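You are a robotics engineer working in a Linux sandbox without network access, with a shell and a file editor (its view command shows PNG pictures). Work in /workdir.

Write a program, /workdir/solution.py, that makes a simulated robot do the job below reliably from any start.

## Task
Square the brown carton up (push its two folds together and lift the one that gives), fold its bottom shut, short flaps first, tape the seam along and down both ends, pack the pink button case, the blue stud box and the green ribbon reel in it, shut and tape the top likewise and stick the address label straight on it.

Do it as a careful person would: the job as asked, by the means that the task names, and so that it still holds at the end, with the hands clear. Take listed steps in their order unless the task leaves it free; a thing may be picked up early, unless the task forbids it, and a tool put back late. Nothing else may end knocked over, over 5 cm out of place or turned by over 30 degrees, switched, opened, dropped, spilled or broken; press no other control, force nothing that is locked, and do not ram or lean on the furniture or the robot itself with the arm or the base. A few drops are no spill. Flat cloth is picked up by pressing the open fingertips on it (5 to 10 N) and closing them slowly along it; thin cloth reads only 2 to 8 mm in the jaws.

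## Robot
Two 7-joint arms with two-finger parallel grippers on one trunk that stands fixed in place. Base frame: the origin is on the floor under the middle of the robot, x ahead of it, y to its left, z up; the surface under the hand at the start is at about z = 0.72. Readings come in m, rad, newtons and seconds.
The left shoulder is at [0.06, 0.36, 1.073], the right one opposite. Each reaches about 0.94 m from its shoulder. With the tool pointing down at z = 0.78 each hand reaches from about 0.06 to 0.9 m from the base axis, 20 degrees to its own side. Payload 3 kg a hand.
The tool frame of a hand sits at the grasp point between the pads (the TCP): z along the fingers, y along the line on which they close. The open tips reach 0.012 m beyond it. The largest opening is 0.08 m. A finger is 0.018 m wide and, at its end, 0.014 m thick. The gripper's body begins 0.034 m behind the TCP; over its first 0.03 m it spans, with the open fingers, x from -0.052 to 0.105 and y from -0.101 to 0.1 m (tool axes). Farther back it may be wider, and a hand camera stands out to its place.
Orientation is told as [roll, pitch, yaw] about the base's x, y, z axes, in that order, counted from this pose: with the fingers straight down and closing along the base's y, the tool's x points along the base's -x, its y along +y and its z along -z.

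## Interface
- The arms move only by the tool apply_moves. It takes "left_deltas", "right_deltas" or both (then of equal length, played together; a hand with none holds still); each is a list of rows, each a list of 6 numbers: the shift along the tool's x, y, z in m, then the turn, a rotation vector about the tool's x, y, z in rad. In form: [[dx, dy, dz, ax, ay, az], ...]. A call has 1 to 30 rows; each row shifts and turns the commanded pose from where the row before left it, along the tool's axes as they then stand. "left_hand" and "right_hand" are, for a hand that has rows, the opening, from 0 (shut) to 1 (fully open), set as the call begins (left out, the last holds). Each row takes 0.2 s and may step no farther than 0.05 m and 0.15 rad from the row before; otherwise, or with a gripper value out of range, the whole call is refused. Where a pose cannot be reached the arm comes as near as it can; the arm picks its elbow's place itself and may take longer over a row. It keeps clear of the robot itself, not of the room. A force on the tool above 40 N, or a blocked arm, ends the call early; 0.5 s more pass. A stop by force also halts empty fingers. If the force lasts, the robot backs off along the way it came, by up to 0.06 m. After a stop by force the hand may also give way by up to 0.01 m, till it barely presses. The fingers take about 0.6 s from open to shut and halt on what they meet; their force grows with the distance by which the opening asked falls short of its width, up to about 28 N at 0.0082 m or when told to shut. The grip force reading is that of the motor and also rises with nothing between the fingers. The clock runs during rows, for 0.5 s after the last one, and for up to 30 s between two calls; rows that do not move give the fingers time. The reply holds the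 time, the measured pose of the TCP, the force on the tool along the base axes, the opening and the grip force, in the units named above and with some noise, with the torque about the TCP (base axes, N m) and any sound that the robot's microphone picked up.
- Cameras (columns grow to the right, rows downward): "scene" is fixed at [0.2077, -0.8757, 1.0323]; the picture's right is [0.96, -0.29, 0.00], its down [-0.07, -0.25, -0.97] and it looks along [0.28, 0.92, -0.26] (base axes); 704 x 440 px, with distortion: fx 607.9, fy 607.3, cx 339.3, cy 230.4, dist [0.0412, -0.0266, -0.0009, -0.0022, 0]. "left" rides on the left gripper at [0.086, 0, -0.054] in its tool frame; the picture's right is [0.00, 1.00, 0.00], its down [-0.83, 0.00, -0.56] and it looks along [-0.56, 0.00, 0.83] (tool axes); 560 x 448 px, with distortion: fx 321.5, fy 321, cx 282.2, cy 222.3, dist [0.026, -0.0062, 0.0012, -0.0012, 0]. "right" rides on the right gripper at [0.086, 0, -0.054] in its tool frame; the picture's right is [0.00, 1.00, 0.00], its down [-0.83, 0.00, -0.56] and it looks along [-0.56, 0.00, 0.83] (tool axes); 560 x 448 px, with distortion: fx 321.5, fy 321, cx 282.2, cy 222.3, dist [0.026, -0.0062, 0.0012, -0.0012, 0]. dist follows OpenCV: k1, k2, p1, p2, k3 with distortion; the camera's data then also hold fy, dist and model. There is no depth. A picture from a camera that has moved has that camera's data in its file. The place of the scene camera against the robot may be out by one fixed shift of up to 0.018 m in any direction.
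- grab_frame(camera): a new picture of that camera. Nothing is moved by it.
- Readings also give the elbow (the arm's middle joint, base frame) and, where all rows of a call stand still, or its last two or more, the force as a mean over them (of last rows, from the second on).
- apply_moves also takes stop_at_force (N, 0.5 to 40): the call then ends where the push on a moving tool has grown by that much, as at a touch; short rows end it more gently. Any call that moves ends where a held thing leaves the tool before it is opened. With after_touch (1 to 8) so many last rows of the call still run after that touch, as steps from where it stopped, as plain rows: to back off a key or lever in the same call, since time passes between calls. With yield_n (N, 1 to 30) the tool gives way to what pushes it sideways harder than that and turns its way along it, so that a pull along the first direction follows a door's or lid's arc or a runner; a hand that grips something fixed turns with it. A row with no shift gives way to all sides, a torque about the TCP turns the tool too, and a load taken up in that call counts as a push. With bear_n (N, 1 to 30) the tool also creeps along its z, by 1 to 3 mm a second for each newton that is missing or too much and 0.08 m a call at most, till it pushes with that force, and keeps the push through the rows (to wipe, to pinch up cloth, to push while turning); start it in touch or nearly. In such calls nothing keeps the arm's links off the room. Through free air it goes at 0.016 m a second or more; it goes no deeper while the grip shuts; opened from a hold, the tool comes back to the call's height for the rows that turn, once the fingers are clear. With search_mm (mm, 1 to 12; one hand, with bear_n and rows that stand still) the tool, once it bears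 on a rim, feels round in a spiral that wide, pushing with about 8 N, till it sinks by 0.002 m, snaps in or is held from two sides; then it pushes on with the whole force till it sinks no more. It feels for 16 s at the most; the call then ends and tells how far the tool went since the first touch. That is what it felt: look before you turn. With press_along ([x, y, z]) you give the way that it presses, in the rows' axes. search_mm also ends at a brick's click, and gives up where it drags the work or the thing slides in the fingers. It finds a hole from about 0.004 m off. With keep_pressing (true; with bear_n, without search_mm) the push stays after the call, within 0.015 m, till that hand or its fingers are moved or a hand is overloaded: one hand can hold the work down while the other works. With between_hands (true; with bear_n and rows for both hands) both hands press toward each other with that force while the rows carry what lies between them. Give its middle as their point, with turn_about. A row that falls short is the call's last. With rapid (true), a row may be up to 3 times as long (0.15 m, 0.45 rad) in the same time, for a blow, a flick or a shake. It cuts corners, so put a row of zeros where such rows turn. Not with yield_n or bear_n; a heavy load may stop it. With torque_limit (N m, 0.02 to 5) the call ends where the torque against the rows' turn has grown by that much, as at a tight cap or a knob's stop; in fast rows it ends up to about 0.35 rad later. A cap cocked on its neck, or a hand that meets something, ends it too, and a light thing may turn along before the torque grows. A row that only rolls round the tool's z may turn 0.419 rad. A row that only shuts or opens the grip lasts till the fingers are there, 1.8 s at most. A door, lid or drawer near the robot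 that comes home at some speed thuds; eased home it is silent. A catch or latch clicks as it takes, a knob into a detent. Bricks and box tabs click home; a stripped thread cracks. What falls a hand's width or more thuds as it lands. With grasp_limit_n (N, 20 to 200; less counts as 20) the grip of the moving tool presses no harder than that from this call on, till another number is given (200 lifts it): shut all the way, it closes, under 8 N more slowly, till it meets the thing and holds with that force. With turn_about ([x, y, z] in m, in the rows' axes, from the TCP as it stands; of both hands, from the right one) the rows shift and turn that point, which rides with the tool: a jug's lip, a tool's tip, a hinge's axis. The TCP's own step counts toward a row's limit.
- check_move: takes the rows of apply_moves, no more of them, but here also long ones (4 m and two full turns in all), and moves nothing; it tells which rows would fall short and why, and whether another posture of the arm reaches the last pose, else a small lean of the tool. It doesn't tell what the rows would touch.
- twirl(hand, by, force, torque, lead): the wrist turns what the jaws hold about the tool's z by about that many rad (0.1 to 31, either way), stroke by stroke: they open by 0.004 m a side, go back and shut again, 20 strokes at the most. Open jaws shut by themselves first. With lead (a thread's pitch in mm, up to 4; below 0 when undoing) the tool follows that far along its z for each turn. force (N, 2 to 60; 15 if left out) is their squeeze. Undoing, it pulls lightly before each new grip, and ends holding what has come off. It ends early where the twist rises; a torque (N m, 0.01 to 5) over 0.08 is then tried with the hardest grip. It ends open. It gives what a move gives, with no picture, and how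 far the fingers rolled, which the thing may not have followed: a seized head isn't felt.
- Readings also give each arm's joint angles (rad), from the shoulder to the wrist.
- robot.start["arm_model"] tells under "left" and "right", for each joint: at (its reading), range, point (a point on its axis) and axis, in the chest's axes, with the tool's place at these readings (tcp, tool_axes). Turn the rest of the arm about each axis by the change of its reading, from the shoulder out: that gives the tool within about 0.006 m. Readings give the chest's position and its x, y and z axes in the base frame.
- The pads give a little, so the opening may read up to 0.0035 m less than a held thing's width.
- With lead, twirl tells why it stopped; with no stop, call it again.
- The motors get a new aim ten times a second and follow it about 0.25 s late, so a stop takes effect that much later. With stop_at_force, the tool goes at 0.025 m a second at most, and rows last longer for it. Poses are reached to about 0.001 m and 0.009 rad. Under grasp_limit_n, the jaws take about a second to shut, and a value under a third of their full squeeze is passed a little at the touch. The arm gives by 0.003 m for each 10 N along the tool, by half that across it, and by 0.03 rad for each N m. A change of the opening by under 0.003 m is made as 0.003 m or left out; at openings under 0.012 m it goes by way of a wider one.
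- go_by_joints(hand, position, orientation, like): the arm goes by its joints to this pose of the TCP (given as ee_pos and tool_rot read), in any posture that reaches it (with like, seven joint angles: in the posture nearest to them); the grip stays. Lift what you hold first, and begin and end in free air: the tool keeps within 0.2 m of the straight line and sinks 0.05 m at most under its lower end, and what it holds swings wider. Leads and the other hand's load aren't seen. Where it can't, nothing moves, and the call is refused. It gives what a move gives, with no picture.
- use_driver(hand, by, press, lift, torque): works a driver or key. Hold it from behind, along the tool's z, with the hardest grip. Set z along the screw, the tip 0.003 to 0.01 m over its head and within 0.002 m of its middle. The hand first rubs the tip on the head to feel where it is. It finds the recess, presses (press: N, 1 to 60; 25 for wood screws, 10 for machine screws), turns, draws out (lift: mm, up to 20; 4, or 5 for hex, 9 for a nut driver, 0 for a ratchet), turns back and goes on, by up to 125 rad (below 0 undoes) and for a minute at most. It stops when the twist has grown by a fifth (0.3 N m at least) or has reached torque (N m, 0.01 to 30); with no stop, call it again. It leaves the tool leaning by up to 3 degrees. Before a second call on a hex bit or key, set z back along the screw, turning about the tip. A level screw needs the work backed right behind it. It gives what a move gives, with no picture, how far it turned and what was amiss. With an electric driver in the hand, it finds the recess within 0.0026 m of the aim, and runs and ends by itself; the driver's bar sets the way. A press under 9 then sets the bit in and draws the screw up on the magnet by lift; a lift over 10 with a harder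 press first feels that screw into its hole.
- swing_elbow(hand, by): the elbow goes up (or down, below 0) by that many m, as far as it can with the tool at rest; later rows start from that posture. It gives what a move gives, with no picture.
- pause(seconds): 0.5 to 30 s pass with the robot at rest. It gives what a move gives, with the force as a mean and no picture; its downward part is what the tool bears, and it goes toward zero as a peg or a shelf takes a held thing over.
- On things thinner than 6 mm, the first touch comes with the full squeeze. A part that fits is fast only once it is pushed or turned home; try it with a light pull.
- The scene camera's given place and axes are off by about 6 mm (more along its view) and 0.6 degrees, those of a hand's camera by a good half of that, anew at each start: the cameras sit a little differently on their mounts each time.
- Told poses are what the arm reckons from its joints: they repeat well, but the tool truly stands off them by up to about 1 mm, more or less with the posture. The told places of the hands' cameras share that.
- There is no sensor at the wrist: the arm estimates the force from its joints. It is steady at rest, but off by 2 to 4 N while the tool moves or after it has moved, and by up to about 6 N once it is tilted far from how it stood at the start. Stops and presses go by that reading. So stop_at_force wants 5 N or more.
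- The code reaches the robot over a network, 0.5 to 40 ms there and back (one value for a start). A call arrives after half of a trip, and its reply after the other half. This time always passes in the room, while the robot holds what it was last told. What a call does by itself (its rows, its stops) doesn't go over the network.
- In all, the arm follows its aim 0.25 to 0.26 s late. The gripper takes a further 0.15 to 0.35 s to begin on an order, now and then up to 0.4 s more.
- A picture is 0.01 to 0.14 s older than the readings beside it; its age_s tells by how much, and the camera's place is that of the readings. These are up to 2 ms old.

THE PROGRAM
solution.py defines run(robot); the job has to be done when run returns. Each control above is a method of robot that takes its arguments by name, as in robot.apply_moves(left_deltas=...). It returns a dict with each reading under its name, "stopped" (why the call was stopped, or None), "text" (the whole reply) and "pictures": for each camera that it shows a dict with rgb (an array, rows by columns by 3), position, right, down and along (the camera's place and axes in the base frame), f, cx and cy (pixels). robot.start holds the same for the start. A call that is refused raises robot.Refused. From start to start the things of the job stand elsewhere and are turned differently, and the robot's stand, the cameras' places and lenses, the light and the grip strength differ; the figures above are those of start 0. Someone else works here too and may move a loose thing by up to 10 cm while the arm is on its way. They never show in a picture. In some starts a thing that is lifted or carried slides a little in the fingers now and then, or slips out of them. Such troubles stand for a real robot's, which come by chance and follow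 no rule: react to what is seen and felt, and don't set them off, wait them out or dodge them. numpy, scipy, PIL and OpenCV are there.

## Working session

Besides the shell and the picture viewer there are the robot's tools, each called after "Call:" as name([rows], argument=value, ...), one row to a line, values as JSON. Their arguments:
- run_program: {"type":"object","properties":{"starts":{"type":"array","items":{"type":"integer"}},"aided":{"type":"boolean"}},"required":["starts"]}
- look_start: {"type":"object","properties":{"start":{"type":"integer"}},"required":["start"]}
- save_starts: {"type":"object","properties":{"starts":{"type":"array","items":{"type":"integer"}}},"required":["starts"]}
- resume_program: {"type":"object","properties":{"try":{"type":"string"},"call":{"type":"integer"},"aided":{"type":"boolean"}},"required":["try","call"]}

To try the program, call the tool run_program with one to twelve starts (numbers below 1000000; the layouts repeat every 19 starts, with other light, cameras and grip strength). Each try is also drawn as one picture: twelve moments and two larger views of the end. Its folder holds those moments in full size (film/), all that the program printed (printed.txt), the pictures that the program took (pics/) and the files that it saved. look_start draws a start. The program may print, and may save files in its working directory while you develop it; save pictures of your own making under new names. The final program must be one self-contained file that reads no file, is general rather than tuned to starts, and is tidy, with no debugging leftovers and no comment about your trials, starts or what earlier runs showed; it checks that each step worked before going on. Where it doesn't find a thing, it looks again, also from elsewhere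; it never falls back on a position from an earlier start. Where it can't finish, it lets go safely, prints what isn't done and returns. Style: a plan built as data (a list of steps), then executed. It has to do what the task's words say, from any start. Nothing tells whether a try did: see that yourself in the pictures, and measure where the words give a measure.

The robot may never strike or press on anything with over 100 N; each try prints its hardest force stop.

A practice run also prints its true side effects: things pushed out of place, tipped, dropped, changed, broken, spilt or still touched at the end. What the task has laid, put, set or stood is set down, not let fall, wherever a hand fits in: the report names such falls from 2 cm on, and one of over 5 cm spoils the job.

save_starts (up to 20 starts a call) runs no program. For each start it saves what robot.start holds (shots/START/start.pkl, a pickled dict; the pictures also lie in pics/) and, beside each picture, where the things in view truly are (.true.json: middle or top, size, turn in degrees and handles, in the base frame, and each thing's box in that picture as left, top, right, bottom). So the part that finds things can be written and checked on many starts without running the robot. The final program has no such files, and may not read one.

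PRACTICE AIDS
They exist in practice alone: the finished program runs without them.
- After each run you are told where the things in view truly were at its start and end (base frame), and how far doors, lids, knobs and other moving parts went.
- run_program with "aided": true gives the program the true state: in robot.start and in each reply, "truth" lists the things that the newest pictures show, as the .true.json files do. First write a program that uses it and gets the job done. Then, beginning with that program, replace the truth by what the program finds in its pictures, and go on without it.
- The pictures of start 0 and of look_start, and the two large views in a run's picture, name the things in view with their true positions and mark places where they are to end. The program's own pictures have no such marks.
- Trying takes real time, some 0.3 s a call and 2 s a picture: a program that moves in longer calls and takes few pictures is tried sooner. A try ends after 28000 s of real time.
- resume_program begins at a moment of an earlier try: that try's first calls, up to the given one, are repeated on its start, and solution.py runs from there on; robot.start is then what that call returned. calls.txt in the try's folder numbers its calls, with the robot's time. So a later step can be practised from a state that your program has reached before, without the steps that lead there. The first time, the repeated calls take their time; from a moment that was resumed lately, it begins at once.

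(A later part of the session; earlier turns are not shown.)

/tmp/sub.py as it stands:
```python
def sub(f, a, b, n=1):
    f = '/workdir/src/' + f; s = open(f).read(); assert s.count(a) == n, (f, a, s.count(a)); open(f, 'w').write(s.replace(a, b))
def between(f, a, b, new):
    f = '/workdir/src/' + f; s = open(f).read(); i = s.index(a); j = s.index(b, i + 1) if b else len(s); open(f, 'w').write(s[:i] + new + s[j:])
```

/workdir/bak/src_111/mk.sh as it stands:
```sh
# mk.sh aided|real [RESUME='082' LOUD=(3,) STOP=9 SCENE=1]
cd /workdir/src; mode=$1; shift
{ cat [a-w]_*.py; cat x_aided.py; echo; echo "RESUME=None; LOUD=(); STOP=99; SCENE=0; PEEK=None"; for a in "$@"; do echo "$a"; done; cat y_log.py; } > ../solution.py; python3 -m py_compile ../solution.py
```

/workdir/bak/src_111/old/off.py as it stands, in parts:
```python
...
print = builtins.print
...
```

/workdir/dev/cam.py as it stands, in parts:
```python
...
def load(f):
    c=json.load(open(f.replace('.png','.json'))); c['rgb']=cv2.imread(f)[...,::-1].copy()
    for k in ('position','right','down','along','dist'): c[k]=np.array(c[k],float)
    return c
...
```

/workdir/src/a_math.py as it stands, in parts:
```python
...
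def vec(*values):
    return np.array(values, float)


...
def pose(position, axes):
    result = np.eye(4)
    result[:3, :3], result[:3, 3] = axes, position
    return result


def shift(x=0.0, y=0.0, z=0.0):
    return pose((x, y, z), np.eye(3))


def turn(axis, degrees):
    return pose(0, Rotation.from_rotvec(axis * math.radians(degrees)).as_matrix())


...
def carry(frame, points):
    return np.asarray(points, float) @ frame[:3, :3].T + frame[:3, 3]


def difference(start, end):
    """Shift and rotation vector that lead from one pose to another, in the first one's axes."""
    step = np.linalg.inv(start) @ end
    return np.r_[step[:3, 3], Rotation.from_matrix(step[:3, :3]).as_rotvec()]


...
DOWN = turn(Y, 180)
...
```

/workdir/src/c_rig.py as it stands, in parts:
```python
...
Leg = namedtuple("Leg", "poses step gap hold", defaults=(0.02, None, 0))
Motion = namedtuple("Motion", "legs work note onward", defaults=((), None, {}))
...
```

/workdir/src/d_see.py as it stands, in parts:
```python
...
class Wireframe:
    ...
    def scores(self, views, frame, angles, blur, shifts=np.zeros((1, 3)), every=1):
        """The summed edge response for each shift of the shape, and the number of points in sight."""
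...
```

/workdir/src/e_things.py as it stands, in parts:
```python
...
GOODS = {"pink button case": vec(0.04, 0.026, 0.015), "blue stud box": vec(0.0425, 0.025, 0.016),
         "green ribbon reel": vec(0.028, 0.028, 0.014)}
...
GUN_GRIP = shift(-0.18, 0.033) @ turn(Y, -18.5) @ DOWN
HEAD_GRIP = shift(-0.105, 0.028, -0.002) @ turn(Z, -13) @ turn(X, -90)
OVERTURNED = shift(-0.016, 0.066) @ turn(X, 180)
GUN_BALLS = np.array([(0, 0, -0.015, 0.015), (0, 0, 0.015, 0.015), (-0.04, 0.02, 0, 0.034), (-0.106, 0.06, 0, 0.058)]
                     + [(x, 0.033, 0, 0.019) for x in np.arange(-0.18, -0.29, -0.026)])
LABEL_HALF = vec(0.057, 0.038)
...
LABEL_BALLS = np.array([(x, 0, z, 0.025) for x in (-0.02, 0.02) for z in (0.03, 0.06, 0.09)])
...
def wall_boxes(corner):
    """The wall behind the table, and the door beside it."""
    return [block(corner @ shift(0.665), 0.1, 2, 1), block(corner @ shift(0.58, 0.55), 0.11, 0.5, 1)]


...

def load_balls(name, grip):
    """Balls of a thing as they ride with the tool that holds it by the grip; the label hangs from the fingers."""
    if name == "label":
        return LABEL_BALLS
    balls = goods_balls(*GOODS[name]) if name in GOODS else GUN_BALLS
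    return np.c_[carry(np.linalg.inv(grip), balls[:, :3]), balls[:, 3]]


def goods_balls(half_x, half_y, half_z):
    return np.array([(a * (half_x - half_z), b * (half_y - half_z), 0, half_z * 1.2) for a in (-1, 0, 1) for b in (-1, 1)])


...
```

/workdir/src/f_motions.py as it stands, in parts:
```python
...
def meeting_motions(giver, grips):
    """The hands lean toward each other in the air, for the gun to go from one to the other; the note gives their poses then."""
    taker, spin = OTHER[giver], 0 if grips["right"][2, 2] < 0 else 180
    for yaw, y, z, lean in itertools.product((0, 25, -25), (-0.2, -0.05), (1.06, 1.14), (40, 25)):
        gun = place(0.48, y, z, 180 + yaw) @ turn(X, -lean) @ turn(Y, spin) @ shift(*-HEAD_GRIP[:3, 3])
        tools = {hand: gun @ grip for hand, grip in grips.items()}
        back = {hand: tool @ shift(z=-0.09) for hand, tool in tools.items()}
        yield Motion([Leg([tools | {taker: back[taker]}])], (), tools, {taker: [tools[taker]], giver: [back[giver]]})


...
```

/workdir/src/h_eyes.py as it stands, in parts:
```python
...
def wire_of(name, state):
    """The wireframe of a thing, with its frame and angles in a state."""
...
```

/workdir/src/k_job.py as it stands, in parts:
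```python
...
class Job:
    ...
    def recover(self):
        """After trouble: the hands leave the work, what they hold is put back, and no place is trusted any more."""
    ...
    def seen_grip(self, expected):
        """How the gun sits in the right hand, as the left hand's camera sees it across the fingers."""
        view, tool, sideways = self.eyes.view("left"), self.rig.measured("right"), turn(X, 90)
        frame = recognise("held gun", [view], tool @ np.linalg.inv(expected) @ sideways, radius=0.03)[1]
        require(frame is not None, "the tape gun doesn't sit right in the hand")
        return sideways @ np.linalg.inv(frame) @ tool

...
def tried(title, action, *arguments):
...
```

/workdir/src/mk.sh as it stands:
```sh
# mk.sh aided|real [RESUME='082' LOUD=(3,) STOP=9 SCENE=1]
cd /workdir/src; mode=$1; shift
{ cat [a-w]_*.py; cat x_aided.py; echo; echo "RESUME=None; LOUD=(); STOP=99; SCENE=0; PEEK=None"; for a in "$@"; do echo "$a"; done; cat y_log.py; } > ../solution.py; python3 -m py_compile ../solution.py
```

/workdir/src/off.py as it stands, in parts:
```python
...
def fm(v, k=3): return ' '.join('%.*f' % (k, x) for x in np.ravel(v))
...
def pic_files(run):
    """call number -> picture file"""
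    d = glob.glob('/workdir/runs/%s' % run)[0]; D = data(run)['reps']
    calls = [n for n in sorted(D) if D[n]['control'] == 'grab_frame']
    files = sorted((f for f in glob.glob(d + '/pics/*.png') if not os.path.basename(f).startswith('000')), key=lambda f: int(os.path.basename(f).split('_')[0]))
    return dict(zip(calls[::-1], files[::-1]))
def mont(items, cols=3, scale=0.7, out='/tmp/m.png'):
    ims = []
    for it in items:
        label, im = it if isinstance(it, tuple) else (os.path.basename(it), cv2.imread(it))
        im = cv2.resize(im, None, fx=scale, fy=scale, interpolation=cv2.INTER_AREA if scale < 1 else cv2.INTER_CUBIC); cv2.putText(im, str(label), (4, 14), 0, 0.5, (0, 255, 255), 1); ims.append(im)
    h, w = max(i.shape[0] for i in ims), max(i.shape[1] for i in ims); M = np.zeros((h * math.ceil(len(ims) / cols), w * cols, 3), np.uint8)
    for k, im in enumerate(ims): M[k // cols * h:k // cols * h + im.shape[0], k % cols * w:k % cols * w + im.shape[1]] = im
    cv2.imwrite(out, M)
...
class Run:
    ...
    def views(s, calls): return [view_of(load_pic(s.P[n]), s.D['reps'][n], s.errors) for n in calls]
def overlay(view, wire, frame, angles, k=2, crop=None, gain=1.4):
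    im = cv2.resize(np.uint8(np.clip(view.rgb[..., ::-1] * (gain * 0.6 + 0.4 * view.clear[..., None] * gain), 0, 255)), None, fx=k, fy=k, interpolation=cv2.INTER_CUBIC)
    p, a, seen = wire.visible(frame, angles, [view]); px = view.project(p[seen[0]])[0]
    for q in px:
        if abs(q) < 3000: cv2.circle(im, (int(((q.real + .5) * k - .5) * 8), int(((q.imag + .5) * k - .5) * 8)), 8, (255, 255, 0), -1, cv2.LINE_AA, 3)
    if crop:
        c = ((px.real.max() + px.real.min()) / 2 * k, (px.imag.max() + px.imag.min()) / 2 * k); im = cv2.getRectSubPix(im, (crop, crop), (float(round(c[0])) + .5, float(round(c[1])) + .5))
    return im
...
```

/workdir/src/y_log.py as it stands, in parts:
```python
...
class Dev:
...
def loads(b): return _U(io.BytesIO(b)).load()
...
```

Call:
run_program(starts=[74,57])

```text
start 74: the program ran to its end; ended at 297 s after 159 calls; force stops 0; side effects: none; picture: runs/113_start74/film.png
truly, at the start (base frame, m): brown carton middle [0.365, -0.133, 0.722], turned -75.0 degrees; pink button case middle [0.304, 0.114, 0.735], turned 92.0 degrees; brown carton inside top [0.325, -0.145, 0.793], turned -75.0 degrees; blue stud box middle [0.42, 0.055, 0.736], turned 4.0 degrees; green ribbon reel middle [0.578, -0.126, 0.734], turned -79.0 degrees; address label middle [0.602, 0.091, 0.795], turned -70.0 degrees; brown carton back top flap middle [0.483, -0.246, 0.731], turned to 0.0 degrees (shut 90.0, open 0.0); brown carton back wall middle [0.402, -0.268, 0.731], turned to 178.0 degrees (shut 90.0, open 0.0); red tape gun middle [0.435, -0.452, 0.749], turned 11.0 degrees; leaflet middle [0.743, -0.21, 0.853], turned -90.0 degrees; label feeder middle [0.626, 0.1, 0.757], turned -70.0 degrees; brown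 carton back bottom flap middle [0.321, -0.291, 0.731], turned to 0.0 degrees (shut 90.0, open 0.0); brown carton front top flap middle [0.446, -0.111, 0.722], turned to 0.0 degrees (shut 90.0, open 0.0); brown carton left top flap middle [0.433, -0.078, 0.728], turned to 0.0 degrees (shut 90.0, open 0.0); brown carton left wall middle [0.356, -0.1, 0.728], turned to 2.0 degrees (shut 90.0, open 0.0); brown carton front bottom flap middle [0.284, -0.156, 0.722], turned to 0.0 degrees (shut 90.0, open 0.0)
truly, at the end (base frame, m): brown carton middle [0.365, -0.133, 0.722], turned -75.0 degrees; pink button case middle [0.304, 0.114, 0.735], turned 92.0 degrees; brown carton inside top [0.325, -0.145, 0.793], turned -75.0 degrees; blue stud box middle [0.42, 0.055, 0.736], turned 4.0 degrees; green ribbon reel middle [0.578, -0.126, 0.734], turned -79.0 degrees; address label middle [0.602, 0.091, 0.795], turned -70.0 degrees; red tape gun middle [0.432, -0.455, 0.749], turned 12.0 degrees; red thread cone middle [0.582, -0.618, 0.774], turned -90.0 degrees; blue thread cone middle [0.502, -0.66, 0.774], turned -90.0 degrees; brown carton right wall middle [0.412, -0.302, 0.724], turned to 2.0 degrees (shut 90.0, open 0.0); rubber pad middle [0.412, -0.622, 0.724], turned -90.0 degrees; brown carton right bottom flap middle [0.335, -0.323, 0.724], turned to -0.0 degrees (shut 90.0, open 0.0); brown carton right top flap middle [0.489, -0.281, 0.724], turned to -0.0 degrees (shut 90.0, open 0.0); brown carton back wall middle [0.402, -0.268, 0.731], turned to 178.0 degrees (shut 90.0, open 0.0); brown carton back bottom flap middle [0.321, -0.291, 0.731], turned to 0.0 degrees (shut 90.0, open 0.0); brown carton back top flap middle [0.483, -0.246, 0.731], turned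 to 0.0 degrees (shut 90.0, open 0.0)
truly, parts that move: brown carton back top flap turns from 90 (shut) to 0 (open) degrees: 0 at the start, 0 to 0 on the way, 0 at the end; brown carton back wall turns from 90 (shut) to 0 (open) degrees: 178 at the start, 178 to 178 on the way, 178 at the end; brown carton back bottom flap turns from 90 (shut) to 0 (open) degrees: 0 at the start, 0 to 0 on the way, 0 at the end; brown carton front top flap turns from 90 (shut) to 0 (open) degrees: 0 at the start, 0 to 0 on the way, 0 at the end; brown carton left top flap turns from 90 (shut) to 0 (open) degrees: 0 at the start, 0 to 0 on the way, 0 at the end; brown carton left wall turns from 90 (shut) to 0 (open) degrees: 2 at the start, 2 to 2 on the way, 2 at the end; brown carton front bottom flap turns from 90 (shut) to 0 (open) degrees: 0 at the start, 0 to 0 on the way, 0 at the end; brown carton left bottom flap turns from 90 (shut) to 0 (open) degrees: 0 at the start, 0 to 0 on the way, 0 at the end

start 57: the program ran to its end; ended at 286 s after 156 calls; force stops 0; side effects: none; picture: runs/113_start57/film.png
truly, at the start (base frame, m): brown carton middle [0.427, -0.12, 0.722], turned -90.0 degrees; pink button case middle [0.303, 0.1, 0.735], turned 17.0 degrees; brown carton inside top [0.385, -0.12, 0.793], turned -90.0 degrees; blue stud box middle [0.452, 0.155, 0.736], turned -157.0 degrees; green ribbon reel middle [0.607, -0.04, 0.734], turned -70.0 degrees; address label middle [0.557, 0.095, 0.795], turned -90.0 degrees; brown carton back top flap middle [0.511, -0.26, 0.731], turned to 0.0 degrees (shut 90.0, open 0.0); leaflet middle [0.743, -0.21, 0.853], turned -90.0 degrees; label feeder middle [0.583, 0.095, 0.757],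 turned -90.0 degrees; brown carton back wall middle [0.427, -0.26, 0.731], turned to 178.0 degrees (shut 90.0, open 0.0); red tape gun middle [0.461, -0.476, 0.749], turned 10.0 degrees; brown carton front top flap middle [0.511, -0.12, 0.722], turned to 0.0 degrees (shut 90.0, open 0.0); brown carton left top flap middle [0.507, -0.085, 0.728], turned to 0.0 degrees (shut 90.0, open 0.0); brown carton back bottom flap middle [0.343, -0.26, 0.731], turned to 0.0 degrees (shut 90.0, open 0.0); brown carton left wall middle [0.427, -0.085, 0.728], turned to 2.0 degrees (shut 90.0, open 0.0); brown carton front bottom flap middle [0.343, -0.12, 0.722], turned to 0.0 degrees (shut 90.0, open 0.0)
truly, at the end (base frame, m): pink button case middle [0.303, 0.1, 0.735], turned 17.0 degrees; brown carton inside top [0.385, -0.12, 0.793], turned -90.0 degrees; blue stud box middle [0.452, 0.155, 0.736], turned -157.0 degrees; green ribbon reel middle [0.607, -0.04, 0.734], turned -70.0 degrees; address label middle [0.557, 0.095, 0.795], turned -90.0 degrees; red tape gun middle [0.442, -0.528, 0.75], turned 66.0 degrees; blue thread cone middle [0.502, -0.66, 0.774], turned -90.0 degrees; rubber pad middle [0.412, -0.622, 0.724], turned -90.0 degrees; red thread cone middle [0.582, -0.618, 0.774], turned -90.0 degrees; rubber pad middle [0.337, -0.67, 0.724], turned -90.0 degrees; rubber pad middle [0.417, -0.71, 0.724], turned -90.0 degrees; brown carton right wall middle [0.427, -0.295, 0.724], turned to 2.0 degrees (shut 90.0, open 0.0); yellow thread cone middle [0.582, -0.703, 0.774], turned -90.0 degrees; brown carton right bottom flap middle [0.347, -0.295, 0.724], turned to -0.0 degrees (shut 90.0, open 0.0); brown carton right top flap middle [0.507, -0.295, 0.724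], turned to -0.0 degrees (shut 90.0, open 0.0); brown carton back wall middle [0.427, -0.26, 0.731], turned to 178.0 degrees (shut 90.0, open 0.0)
truly, parts that move: brown carton back top flap turns from 90 (shut) to 0 (open) degrees: 0 at the start, 0 to 0 on the way, 0 at the end; brown carton back wall turns from 90 (shut) to 0 (open) degrees: 178 at the start, 178 to 178 on the way, 178 at the end; brown carton front top flap turns from 90 (shut) to 0 (open) degrees: 0 at the start, 0 to 0 on the way, 0 at the end; brown carton left top flap turns from 90 (shut) to 0 (open) degrees: 0 at the start, 0 to 0 on the way, 0 at the end; brown carton back bottom flap turns from 90 (shut) to 0 (open) degrees: 0 at the start, 0 to 0 on the way, 0 at the end; brown carton left wall turns from 90 (shut) to 0 (open) degrees: 2 at the start, 2 to 2 on the way, 2 at the end; brown carton front bottom flap turns from 90 (shut) to 0 (open) degrees: 0 at the start, 0 to 0 on the way, 0 at the end; brown carton left bottom flap turns from 90 (shut) to 0 (open) degrees: 0 at the start, 0 to 0 on the way, 0 at the end
Traceback (most recent call last):
  File "solution.py", line 2475, in run
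    if 'experiment' in globals(): experiment(job)
                                  ~~~~~~~~~~^^^^^
  File "solution.py", line 2338, in experiment
    job.lift("tape gun", lambda frame: gun_motions(frame, 0)); rig.put_down('right'); job.released('right'); job.note('tape gun', rest); job.locate('tape gun')
    ~~~~~~~~^^^^^^^^^^^^^^^^^^^^^^^^^^^^^^^^^^^^^^^^^^^^^^^^^
  File "solution.py", line 1894, in lift
    note = self.act(name, motions).note
           ~~~~~~~~^^^^^^^^^^^^^^^
  File "solution.py", line 1889, in act
    self.handle(name, motion.legs)
    ~~~~~~~~~~~^^^^^^^^^^^^^^^^^^^
  File "solution.py", line 1878, in handle
    rig.play([leg])
    ~~~~~~~~^^^^^^^
  File "solution.py", line 2329, in play
    _play(self, [leg])
    ~~~~~^^^^^^^^^^^^^
  File "solution.py", line 629, in play
    self.move(paths_of([leg]), leg.gap, leg.step)
    ~~~~~~~~~^^^^^^^^^^^^^^^^^^^^^^^^^^^^^^^^^^^^
  File "solution.py", line 2377, in move
    r = _move(self, paths, *a, **k)
  File "solution.py", line 419, in move
    require(bumps and step <= GENTLE and "force" in reply["stopped"], reply["stopped"])
    ~~~~~~~^^^^^^^^^^^^^^^^^^^^^^^^^^^^^^^^^^^^^^^^^^^^^^^^^^^^^^^^^^^^^^^^^^^^^^^^^^^^
  File "solution.py", line 299, in require
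    raise kind(complaint)
<run_path>.Trouble: stopped in row 10 (right hand): the held thing left the tool; the commanded pose is now the measured one
```

```bash
cd /workdir/src; for s in 74 57; do echo "-- $s"; grep -v "^   \[" ../runs/113_start$s/log.txt | grep -v "^  File\|^    " | cut -c1-150; done; grep -n "def pass_gun" -A16 k_job.py; ls ../runs/113_start57/film | tail -4
```

```text
-- 74
rest 0.584 -0.474 0.749 11.793413423756407
   find 40 tape s0.47/0.30 off -1 -2 -0.7   
   room 52 34
   find 54 held s0.45/0.05 off -18 -0 0.2   
   F 58 [('-0.4 -0.9 0.2', 0.0539), ('-0.7 -0.7 -5.1', 0.022)]
   F 60 [('-0.8 2.7 -0.1', 0.0539), ('-0.6 -4.8 -3.9', 0.0448)]
   REFUSED 65 go_by_joints: it found no way there; nothing moved left -0.09 0.69 1.23 1.76 2.31 -0.07 1.61
   room 67 41
   F 72 [('0.8 -2.8 -3.0', 0.0539), ('1.6 -0.7 2.1', 0.022)]
   F 74 [('-0.2 -2.6 -0.1', 0.0801), ('1.7 -1.3 1.9', 0.022)]
   room 82 35
   F 87 [('0.0 -0.2 -0.6', 0.0801), ('3.3 -0.6 1.3', 0.05)]
== overturned 88
   room 91 139
   find 93 overturned s0.34/0.49 off 36 12 -8.3   
   room 95 42
   F 101 [('0.3 0.0 1.2', 0.0801), ('1.1 -1.8 1.5', 0.022)]
   room 106 26
   find 108 held s0.23/0.03 off -20 104 28.8   
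   F 112 [('-0.7 -3.4 0.2', 0.0539), ('0.9 -0.5 -4.7', 0.022)]
   F 114 [('0.6 -2.5 0.1', 0.0539), ('0.9 -1.7 0.9', 0.0458)]
   room 122 55
   F 127 [('-2.7 -0.8 -0.5', 0.0539), ('0.2 -0.4 -0.7', 0.022)]
   F 129 [('-2.5 0.2 -0.9', 0.0801), ('-0.1 -0.4 -1.2', 0.022)]
   room 134 18
   F 139 [('0.7 -0.1 0.0', 0.0801), ('2.6 -1.0 2.2', 0.05)]
   room 141 132
   find 143 tape s0.47/0.30 off -3 -2 -0.3   
== upright 143
   room 144 42
   F 150 [('-1.2 0.5 0.3', 0.0801), ('2.1 -0.3 5.5', 0.022)]
   F 154 [('-0.8 1.5 -0.5', 0.0801), ('1.9 -2.2 0.8', 0.0801)]
   room 156 132
   find 158 tape s0.47/0.30 off -5 -3 -0.5   
== end @158 t=297 (565s) cpu 102 {'go_by_joints': 208, 'apply_moves': 197, 'grab_frame': 24, 'pause': 35}
-- 57
rest 0.611 -0.500 0.749 10.674210938927912
   find 40 tape s0.44/0.28 off -2 -2 -1.1   
   room 52 34
   find 54 held s0.47/0.07 off -1 -1 -0.2   
   F 58 [('-1.3 2.2 0.5', 0.054), ('-0.7 0.3 -5.0', 0.022)]
   F 60 [('-2.2 2.5 0.1', 0.054), ('-0.5 -0.4 -1.0', 0.046)]
   REFUSED 65 go_by_joints: it found no way there; nothing moved left -0.09 0.69 1.23 1.76 2.31 -0.07 1.61
   room 69 38
   F 74 [('-1.2 5.0 -4.4', 0.054), ('-0.1 0.3 -1.2', 0.022)]
   F 76 [('-0.9 4.4 0.0', 0.08), ('-0.9 1.1 -0.5', 0.022)]
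   room 82 5
   F 87 [('0.5 0.7 -1.6', 0.08), ('0.3 1.9 0.6', 0.0501)]
== overturned 88
   room 92 140
   find 94 overturned s0.37/0.55 off 17 15 -8.1   
   room 96 17
   F 102 [('0.2 -0.4 0.3', 0.08), ('0.5 1.1 0.1', 0.022)]
   room 108 26
   find 110 held s0.30/0.05 off -18 97 26.7   
   F 114 [('0.7 3.4 2.1', 0.054), ('-0.9 0.8 -5.5', 0.022)]
   F 116 [('0.1 2.5 0.7', 0.054), ('-0.4 1.5 -1.0', 0.046)]
   room 125 55
   F 130 [('0.5 1.3 0.8', 0.054), ('-2.0 -0.1 0.3', 0.022)]
   F 132 [('-1.0 1.6 0.7', 0.08), ('-1.2 -0.7 -0.3', 0.022)]
   room 138 40
   F 143 [('-0.4 0.0 0.1', 0.08), ('0.7 1.2 0.7', 0.0501)]
   room 145 151
   find 147 tape s0.45/0.29 off -4 -2 -0.2   
== upright 147
   room 148 40
   F 154 [('-0.7 -0.1 -1.2', 0.08), ('-0.8 2.2 0.1', 0.022)]
   STOP 155 stopped in row 10 (right hand): the held thing left the tool; the commanded pose is now the measured one
Traceback (most recent call last):
<run_path>.Trouble: stopped in row 10 (right hand): the held thing left the tool; the commanded pose is now the measured one

== end @155 t=286 (528s) cpu 60 {'go_by_joints': 233, 'apply_moves': 181, 'grab_frame': 22, 'pause': 33}
288:    def pass_gun(self, giver, grips, width):
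289-        """Gives the gun to the other hand, which takes it where it is that wide."""
290-        rig, taker = self.rig, OTHER[giver]
291-        tools = rig.perform(meeting_motions(giver, grips)).note
292-        if giver == "right":
293-            tools[taker] = tools[giver] @ np.linalg.inv(self.seen_grip(grips[giver])) @ grips[taker]
294-        rig.play(grasp_legs(taker, tools[taker]))
295-        leaver = giver if abs(rig.gap(taker) - width) < 0.005 else taker
296-        rig.play(release_legs(leaver, tools[leaver]))
297-        require(leaver == giver, "the tape gun is not between the fingers")
298-        self.released(giver)
299-        self.taken[taker] = Taken("tape gun", self.gun_rest @ grips[taker], PASSING_GAPS[taker])
300-        rig.load[taker] = load_balls("tape gun", grips[taker])
301-
302-    def lay_gun(self):
303-        self.set_down("tape gun", gun_motions(self.gun_rest, 0.05))
304-        require(apart(self.locate("tape gun", self.gun_rest), self.gun_rest) < 0.03, "the tape gun doesn't lie in its place")
08_185s.png
09_220s.png
10_246s.png
11_286s.png
```

View /workdir/runs/113_start57/film.png

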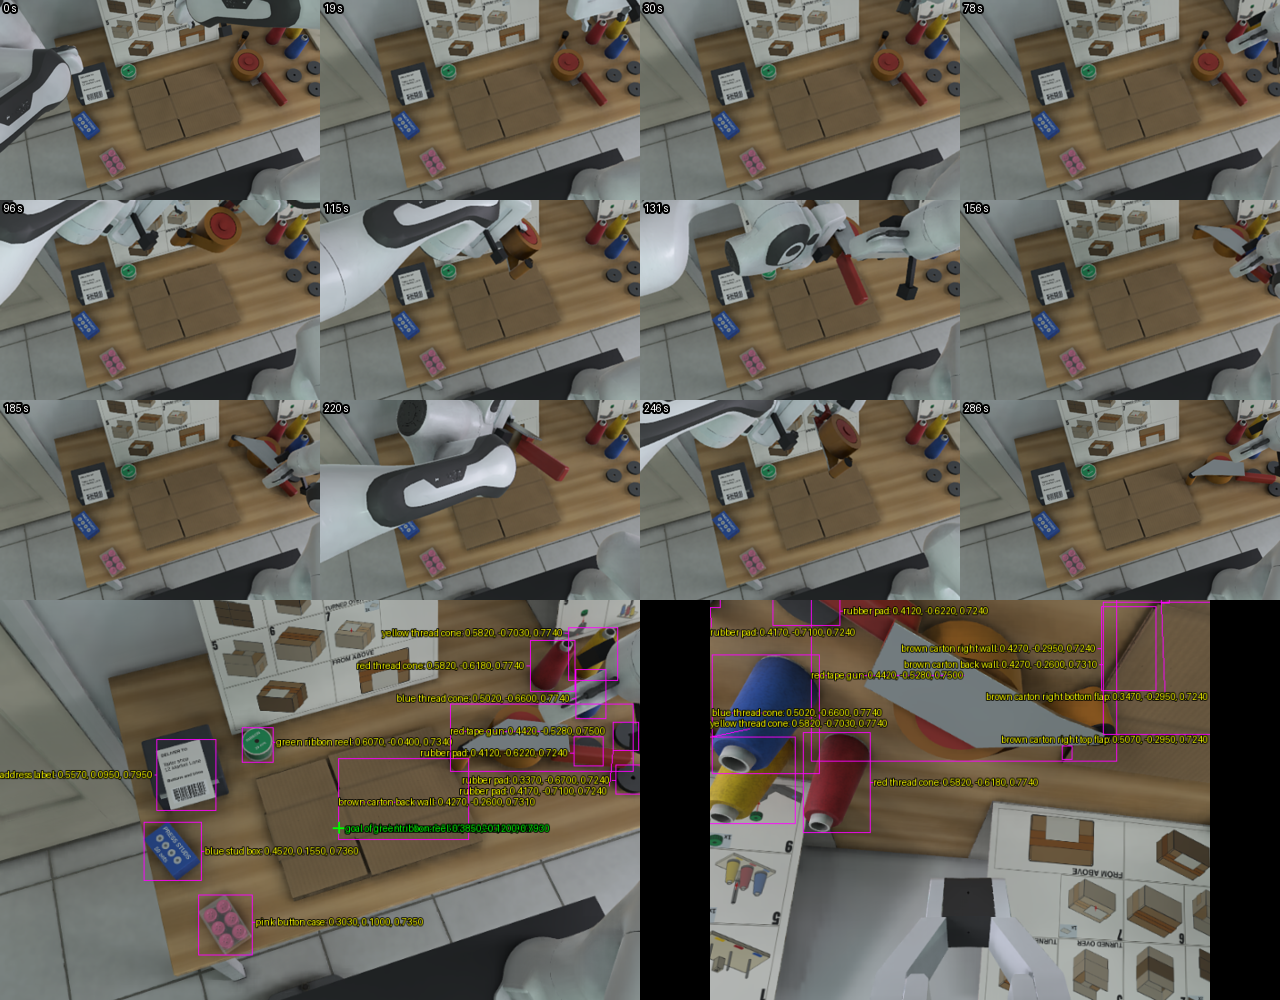

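```bash
cd /workdir/src; cat > /tmp/a.py <<'E'
exec(open('/workdir/src/off.py').read())
ims = []
for run, ns in (('113_start74', (54, 108)), ('113_start57', (54, 110))):
    R = Run(run)
    for n in ns:
        lk = [l for l in R.D['looks'] if l[1] == 'held gun' and l[2] == [n]][0]; v = R.views([n])[0]; w = wire_of('held gun', lk[3])[0]
        ims.append((n, overlay(v, w, lk[5].frame, vec(), 1)))
        r = R.D['reps'][n]; tool = pose(r['right_ee_pos'], Rotation.from_euler('xyz', r['right_tool_rot']).as_matrix()) @ DOWN
        base = OVERTURNED @ GUN_GRIP if n > 100 else GUN_GRIP; out = []
        for a in range(-36, 37, 4):
            t, c = w.scores([v], tool @ np.linalg.inv(base @ turn(Y, a)) @ turn(X, 90), vec(), 2); out.append('%d:%.2f' % (a, t[0] / (np.sum(c) + 1)))
        print(run, n, ' '.join(out)); g = turn(X, 90) @ np.linalg.inv(lk[5].frame) @ tool; print('   ', fm(difference(base, g)[:3] * 1000, 0), fm(np.degrees(difference(base, g)[3:]), 1))
mont(ims, cols=4, scale=0.7)
E
python3 /tmp/a.py
```

```text
113_start74 54 -36:0.07 -32:0.05 -28:0.03 -24:0.01 -20:0.01 -16:0.02 -12:0.03 -8:0.04 -4:0.05 0:0.25 4:0.11 8:0.03 12:-0.00 16:-0.01 20:-0.00 24:-0.01 28:-0.01 32:-0.01 36:-0.00
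    -17 -0 5 0.0 0.2 -0.0
113_start74 108 -36:0.05 -32:0.05 -28:0.02 -24:0.04 -20:0.04 -16:0.01 -12:0.01 -8:-0.00 -4:0.00 0:0.01 4:0.02 8:0.01 12:-0.01 16:-0.01 20:-0.01 24:-0.02 28:-0.02 32:-0.02 36:-0.02
    6 -0 -8 -0.0 -28.8 -0.0
113_start57 54 -36:0.03 -32:0.02 -28:0.02 -24:0.03 -20:0.02 -16:0.02 -12:0.03 -8:0.04 -4:0.06 0:0.28 4:0.09 8:0.03 12:0.00 16:-0.01 20:-0.00 24:-0.01 28:-0.01 32:-0.01 36:-0.00
    -2 0 -0 -0.0 -0.2 0.0
113_start57 110 -36:0.03 -32:0.03 -28:0.01 -24:0.00 -20:0.05 -16:0.03 -12:0.00 -8:-0.00 -4:0.01 0:0.01 4:0.01 8:0.01 12:-0.00 16:-0.01 20:-0.02 24:-0.02 28:-0.02 32:-0.02 36:-0.02
    4 -0 -9 -0.0 -26.7 -0.0
```

View /tmp/m.png

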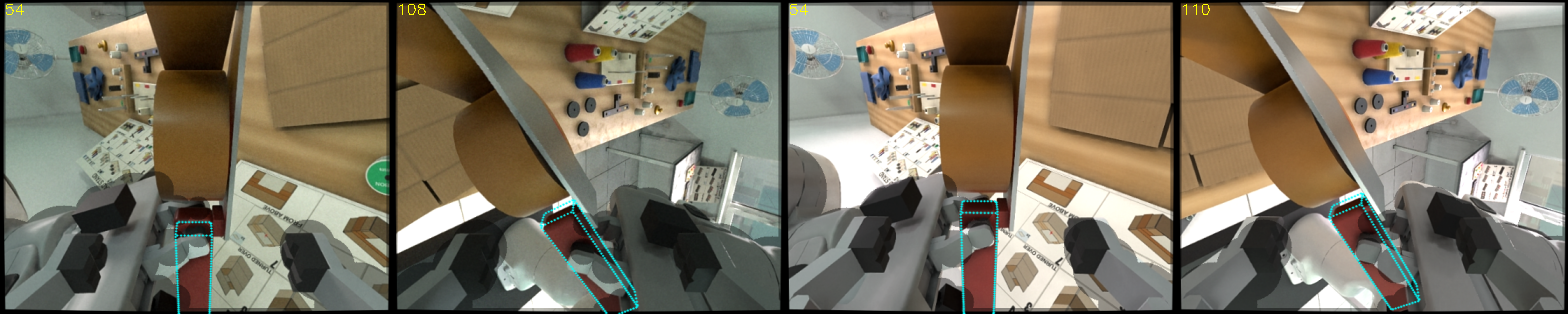

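```bash
cd /workdir/src; cat > /tmp/ed.py <<'E'
exec(open('/tmp/sub.py').read())
sub('e_things.py', '''OVERTURNED = shift(-0.016, 0.066) @ turn(X, 180)
''', '''OVERTURNED = shift(-0.016, 0.066) @ turn(X, 180)
DROOP = 28
''')
between('e_things.py', '''def load_balls(''', '''def goods_balls(''', '''def load_balls(name, grip):
    """Balls of a thing as they ride with the tool that holds it by the grip; the label hangs, and the overturned gun may droop."""
    if name == "label":
        return LABEL_BALLS
    balls = goods_balls(*GOODS[name]) if name in GOODS else GUN_BALLS
    grips = [grip @ turn(Y, -angle) for angle in ((0, DROOP) if name == "overturned gun" else (0,))]
    return np.vstack([np.c_[carry(np.linalg.inv(each), balls[:, :3]), balls[:, 3]] for each in grips])


''')
sub('f_motions.py', '''        back = {hand: tool @ shift(z=-0.09) for hand, tool in tools.items()}
        yield Motion([Leg([tools | {taker: back[taker]}])], (), tools, {taker: [tools[taker]], giver: [back[giver]]})''',
'''        waiting = tools[taker] @ shift(z=-0.2 if taker == "left" else -0.09)
        yield Motion([Leg([tools | {taker: waiting}])], (), tools, {taker: [tools[taker]], giver: [tools[giver] @ shift(z=-0.09)]})''')
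sub('k_job.py', '''self.seen_grip(grips[giver])) @ grips[taker]''', '''self.seen_grip(grips[giver] @ turn(Y, -DROOP / 2))) @ grips[taker]''')
E
python3 /tmp/ed.py; cat > /tmp/e.py <<'E'
def experiment(job):
    rig = job.rig; Dev.step = 1; Dev.n = 155
    S = pickle.load(open('/workdir/runs/111_start57/states.pkl', 'rb')); s = [loads(b) for t, b in S.values() if loads(b)['index'] == 1][0]
    vars(job).update(s['job']); vars(job.eyes).update(s['eyes']); rig.obstacles = s['rig']['obstacles']; rig.obstacles['wall'] = wall_boxes(job.eyes.table)
    job.recover(); Dev.loud = True
    for k in range(3):
        if tried('find', job.find_gun): break
        job.recover()
    print('== upright', Dev.n)
E
bash mk.sh real "$(cat /tmp/e.py)"; tail -3 ../runs/113_start57/calls.txt | cut -c1-150
```

```text
153 282.3 s apply_moves
154 283.8 s pause
155 286.4 s apply_moves
```

Call:
resume_program(try="113_start57", call=155)

```text
start 57: the program ran to its end; ended at 295 s after 9 calls; force stops 0; side effects: none; picture: runs/114_start57/film.png
truly, at the start (base frame, m): brown carton middle [0.427, -0.12, 0.722], turned -90.0 degrees; pink button case middle [0.303, 0.1, 0.735], turned 17.0 degrees; brown carton inside top [0.385, -0.12, 0.793], turned -90.0 degrees; blue stud box middle [0.452, 0.155, 0.736], turned -157.0 degrees; green ribbon reel middle [0.607, -0.04, 0.734], turned -70.0 degrees; address label middle [0.557, 0.095, 0.795], turned -90.0 degrees; brown carton back top flap middle [0.511, -0.26, 0.731], turned to 0.0 degrees (shut 90.0, open 0.0); leaflet middle [0.743, -0.21, 0.853], turned -90.0 degrees; label feeder middle [0.583, 0.095, 0.757], turned -90.0 degrees; brown carton back wall middle [0.427, -0.26, 0.731], turned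 to 178.0 degrees (shut 90.0, open 0.0); red tape gun middle [0.461, -0.476, 0.749], turned 10.0 degrees; brown carton front top flap middle [0.511, -0.12, 0.722], turned to 0.0 degrees (shut 90.0, open 0.0); brown carton left top flap middle [0.507, -0.085, 0.728], turned to 0.0 degrees (shut 90.0, open 0.0); brown carton back bottom flap middle [0.343, -0.26, 0.731], turned to 0.0 degrees (shut 90.0, open 0.0); brown carton left wall middle [0.427, -0.085, 0.728], turned to 2.0 degrees (shut 90.0, open 0.0); brown carton front bottom flap middle [0.343, -0.12, 0.722], turned to 0.0 degrees (shut 90.0, open 0.0)
truly, at the end (base frame, m): brown carton middle [0.419, -0.119, 0.725], turned -91.0 degrees; pink button case middle [0.303, 0.1, 0.735], turned 17.0 degrees; brown carton inside top [0.377, -0.121, 0.797], turned -91.0 degrees; blue stud box middle [0.452, 0.155, 0.736], turned -157.0 degrees; green ribbon reel middle [0.607, -0.04, 0.734], turned -70.0 degrees; address label middle [0.557, 0.095, 0.795], turned -90.0 degrees; red tape gun middle [0.531, -0.437, 0.747], turned 108.0 degrees; red thread cone middle [0.582, -0.618, 0.774], turned -90.0 degrees; blue thread cone middle [0.502, -0.66, 0.774], turned -90.0 degrees; rubber pad middle [0.412, -0.622, 0.724], turned -90.0 degrees; yellow thread cone middle [0.582, -0.703, 0.774], turned -90.0 degrees; brown carton right wall middle [0.417, -0.294, 0.722], turned to 2.0 degrees (shut 90.0, open 0.0); brown carton back top flap middle [0.501, -0.26, 0.729], turned to 0.5 degrees (shut 90.0, open 0.0); brown carton back wall middle [0.417, -0.259, 0.729], turned to 178.0 degrees (shut 90.0, open 0.0); rubber pad middle [0.337, -0.67, 0.724], turned -90.0 degrees; rubber pad middle [0.417, -0.71, 0.724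], turned -90.0 degrees
truly, parts that move: brown carton back top flap turns from 90 (shut) to 0 (open) degrees: 0 at the start, 0 to 0.5 on the way, 0.5 at the end; brown carton back wall turns from 90 (shut) to 0 (open) degrees: 178 at the start, 178 to 178 on the way, 178 at the end; brown carton front top flap turns from 90 (shut) to 0 (open) degrees: 0 at the start, 0 to 0.8 on the way, 0.8 at the end; brown carton left top flap turns from 90 (shut) to 0 (open) degrees: 0 at the start, -0.4 to 0 on the way, -0.4 at the end; brown carton back bottom flap turns from 90 (shut) to 0 (open) degrees: 0 at the start, 0 to 0.2 on the way, 0.2 at the end; brown carton left wall turns from 90 (shut) to 0 (open) degrees: 2 at the start, 2 to 2 on the way, 2 at the end; brown carton front bottom flap turns from 90 (shut) to 0 (open) degrees: 0 at the start, 0 to 0 on the way, 0 at the end; brown carton left bottom flap turns from 90 (shut) to 0 (open) degrees: 0 at the start, 0 to 0.4 on the way, 0.4 at the end
Could not find: there is no room for the hands
Could not find: there is no room for the hands
Could not find: there is no room for the hands
```

```bash
cd /workdir/src; cut -c1-150 ../runs/114_start57/log.txt; cat > /tmp/a.py <<'E'
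exec(open('/workdir/src/off.py').read())
P = pic_files('114_start57'); F = sorted(glob.glob('/workdir/runs/114_start57/film/*'))
mont([(n, cv2.imread(f)) for n, f in sorted(P.items())][:1] + [F[0], F[-1]], cols=3, scale=0.8)
E
python3 /tmp/a.py
```

```text
   room 156 154
   [157] r p=0.477 -0.483 0.990 e=-0.3 -0.1 0.0 F=-0.6 -1.5 0.6 g=0.0793
   find 158 overturned s0.41/0.59 off -119 -144 -96.3   
   room 158 -18
Could not find: there is no room for the hands
   room 159 154
   [160] r p=0.477 -0.483 0.990 e=-0.3 -0.1 0.0 F=-0.6 -1.5 0.6 g=0.0793
   find 161 overturned s0.41/0.59 off -119 -145 -96.2   
   room 161 -17
Could not find: there is no room for the hands
   room 162 154
   [163] r p=0.477 -0.483 0.990 e=-0.3 -0.1 0.0 F=-0.7 -1.4 0.7 g=0.0793
   find 164 overturned s0.41/0.59 off -119 -145 -96.2   
   room 164 -17
Could not find: there is no room for the hands
== upright 164
== end @164 t=295 (24s) cpu 8 {'go_by_joints': 8, 'apply_moves': 4, 'grab_frame': 5}
```

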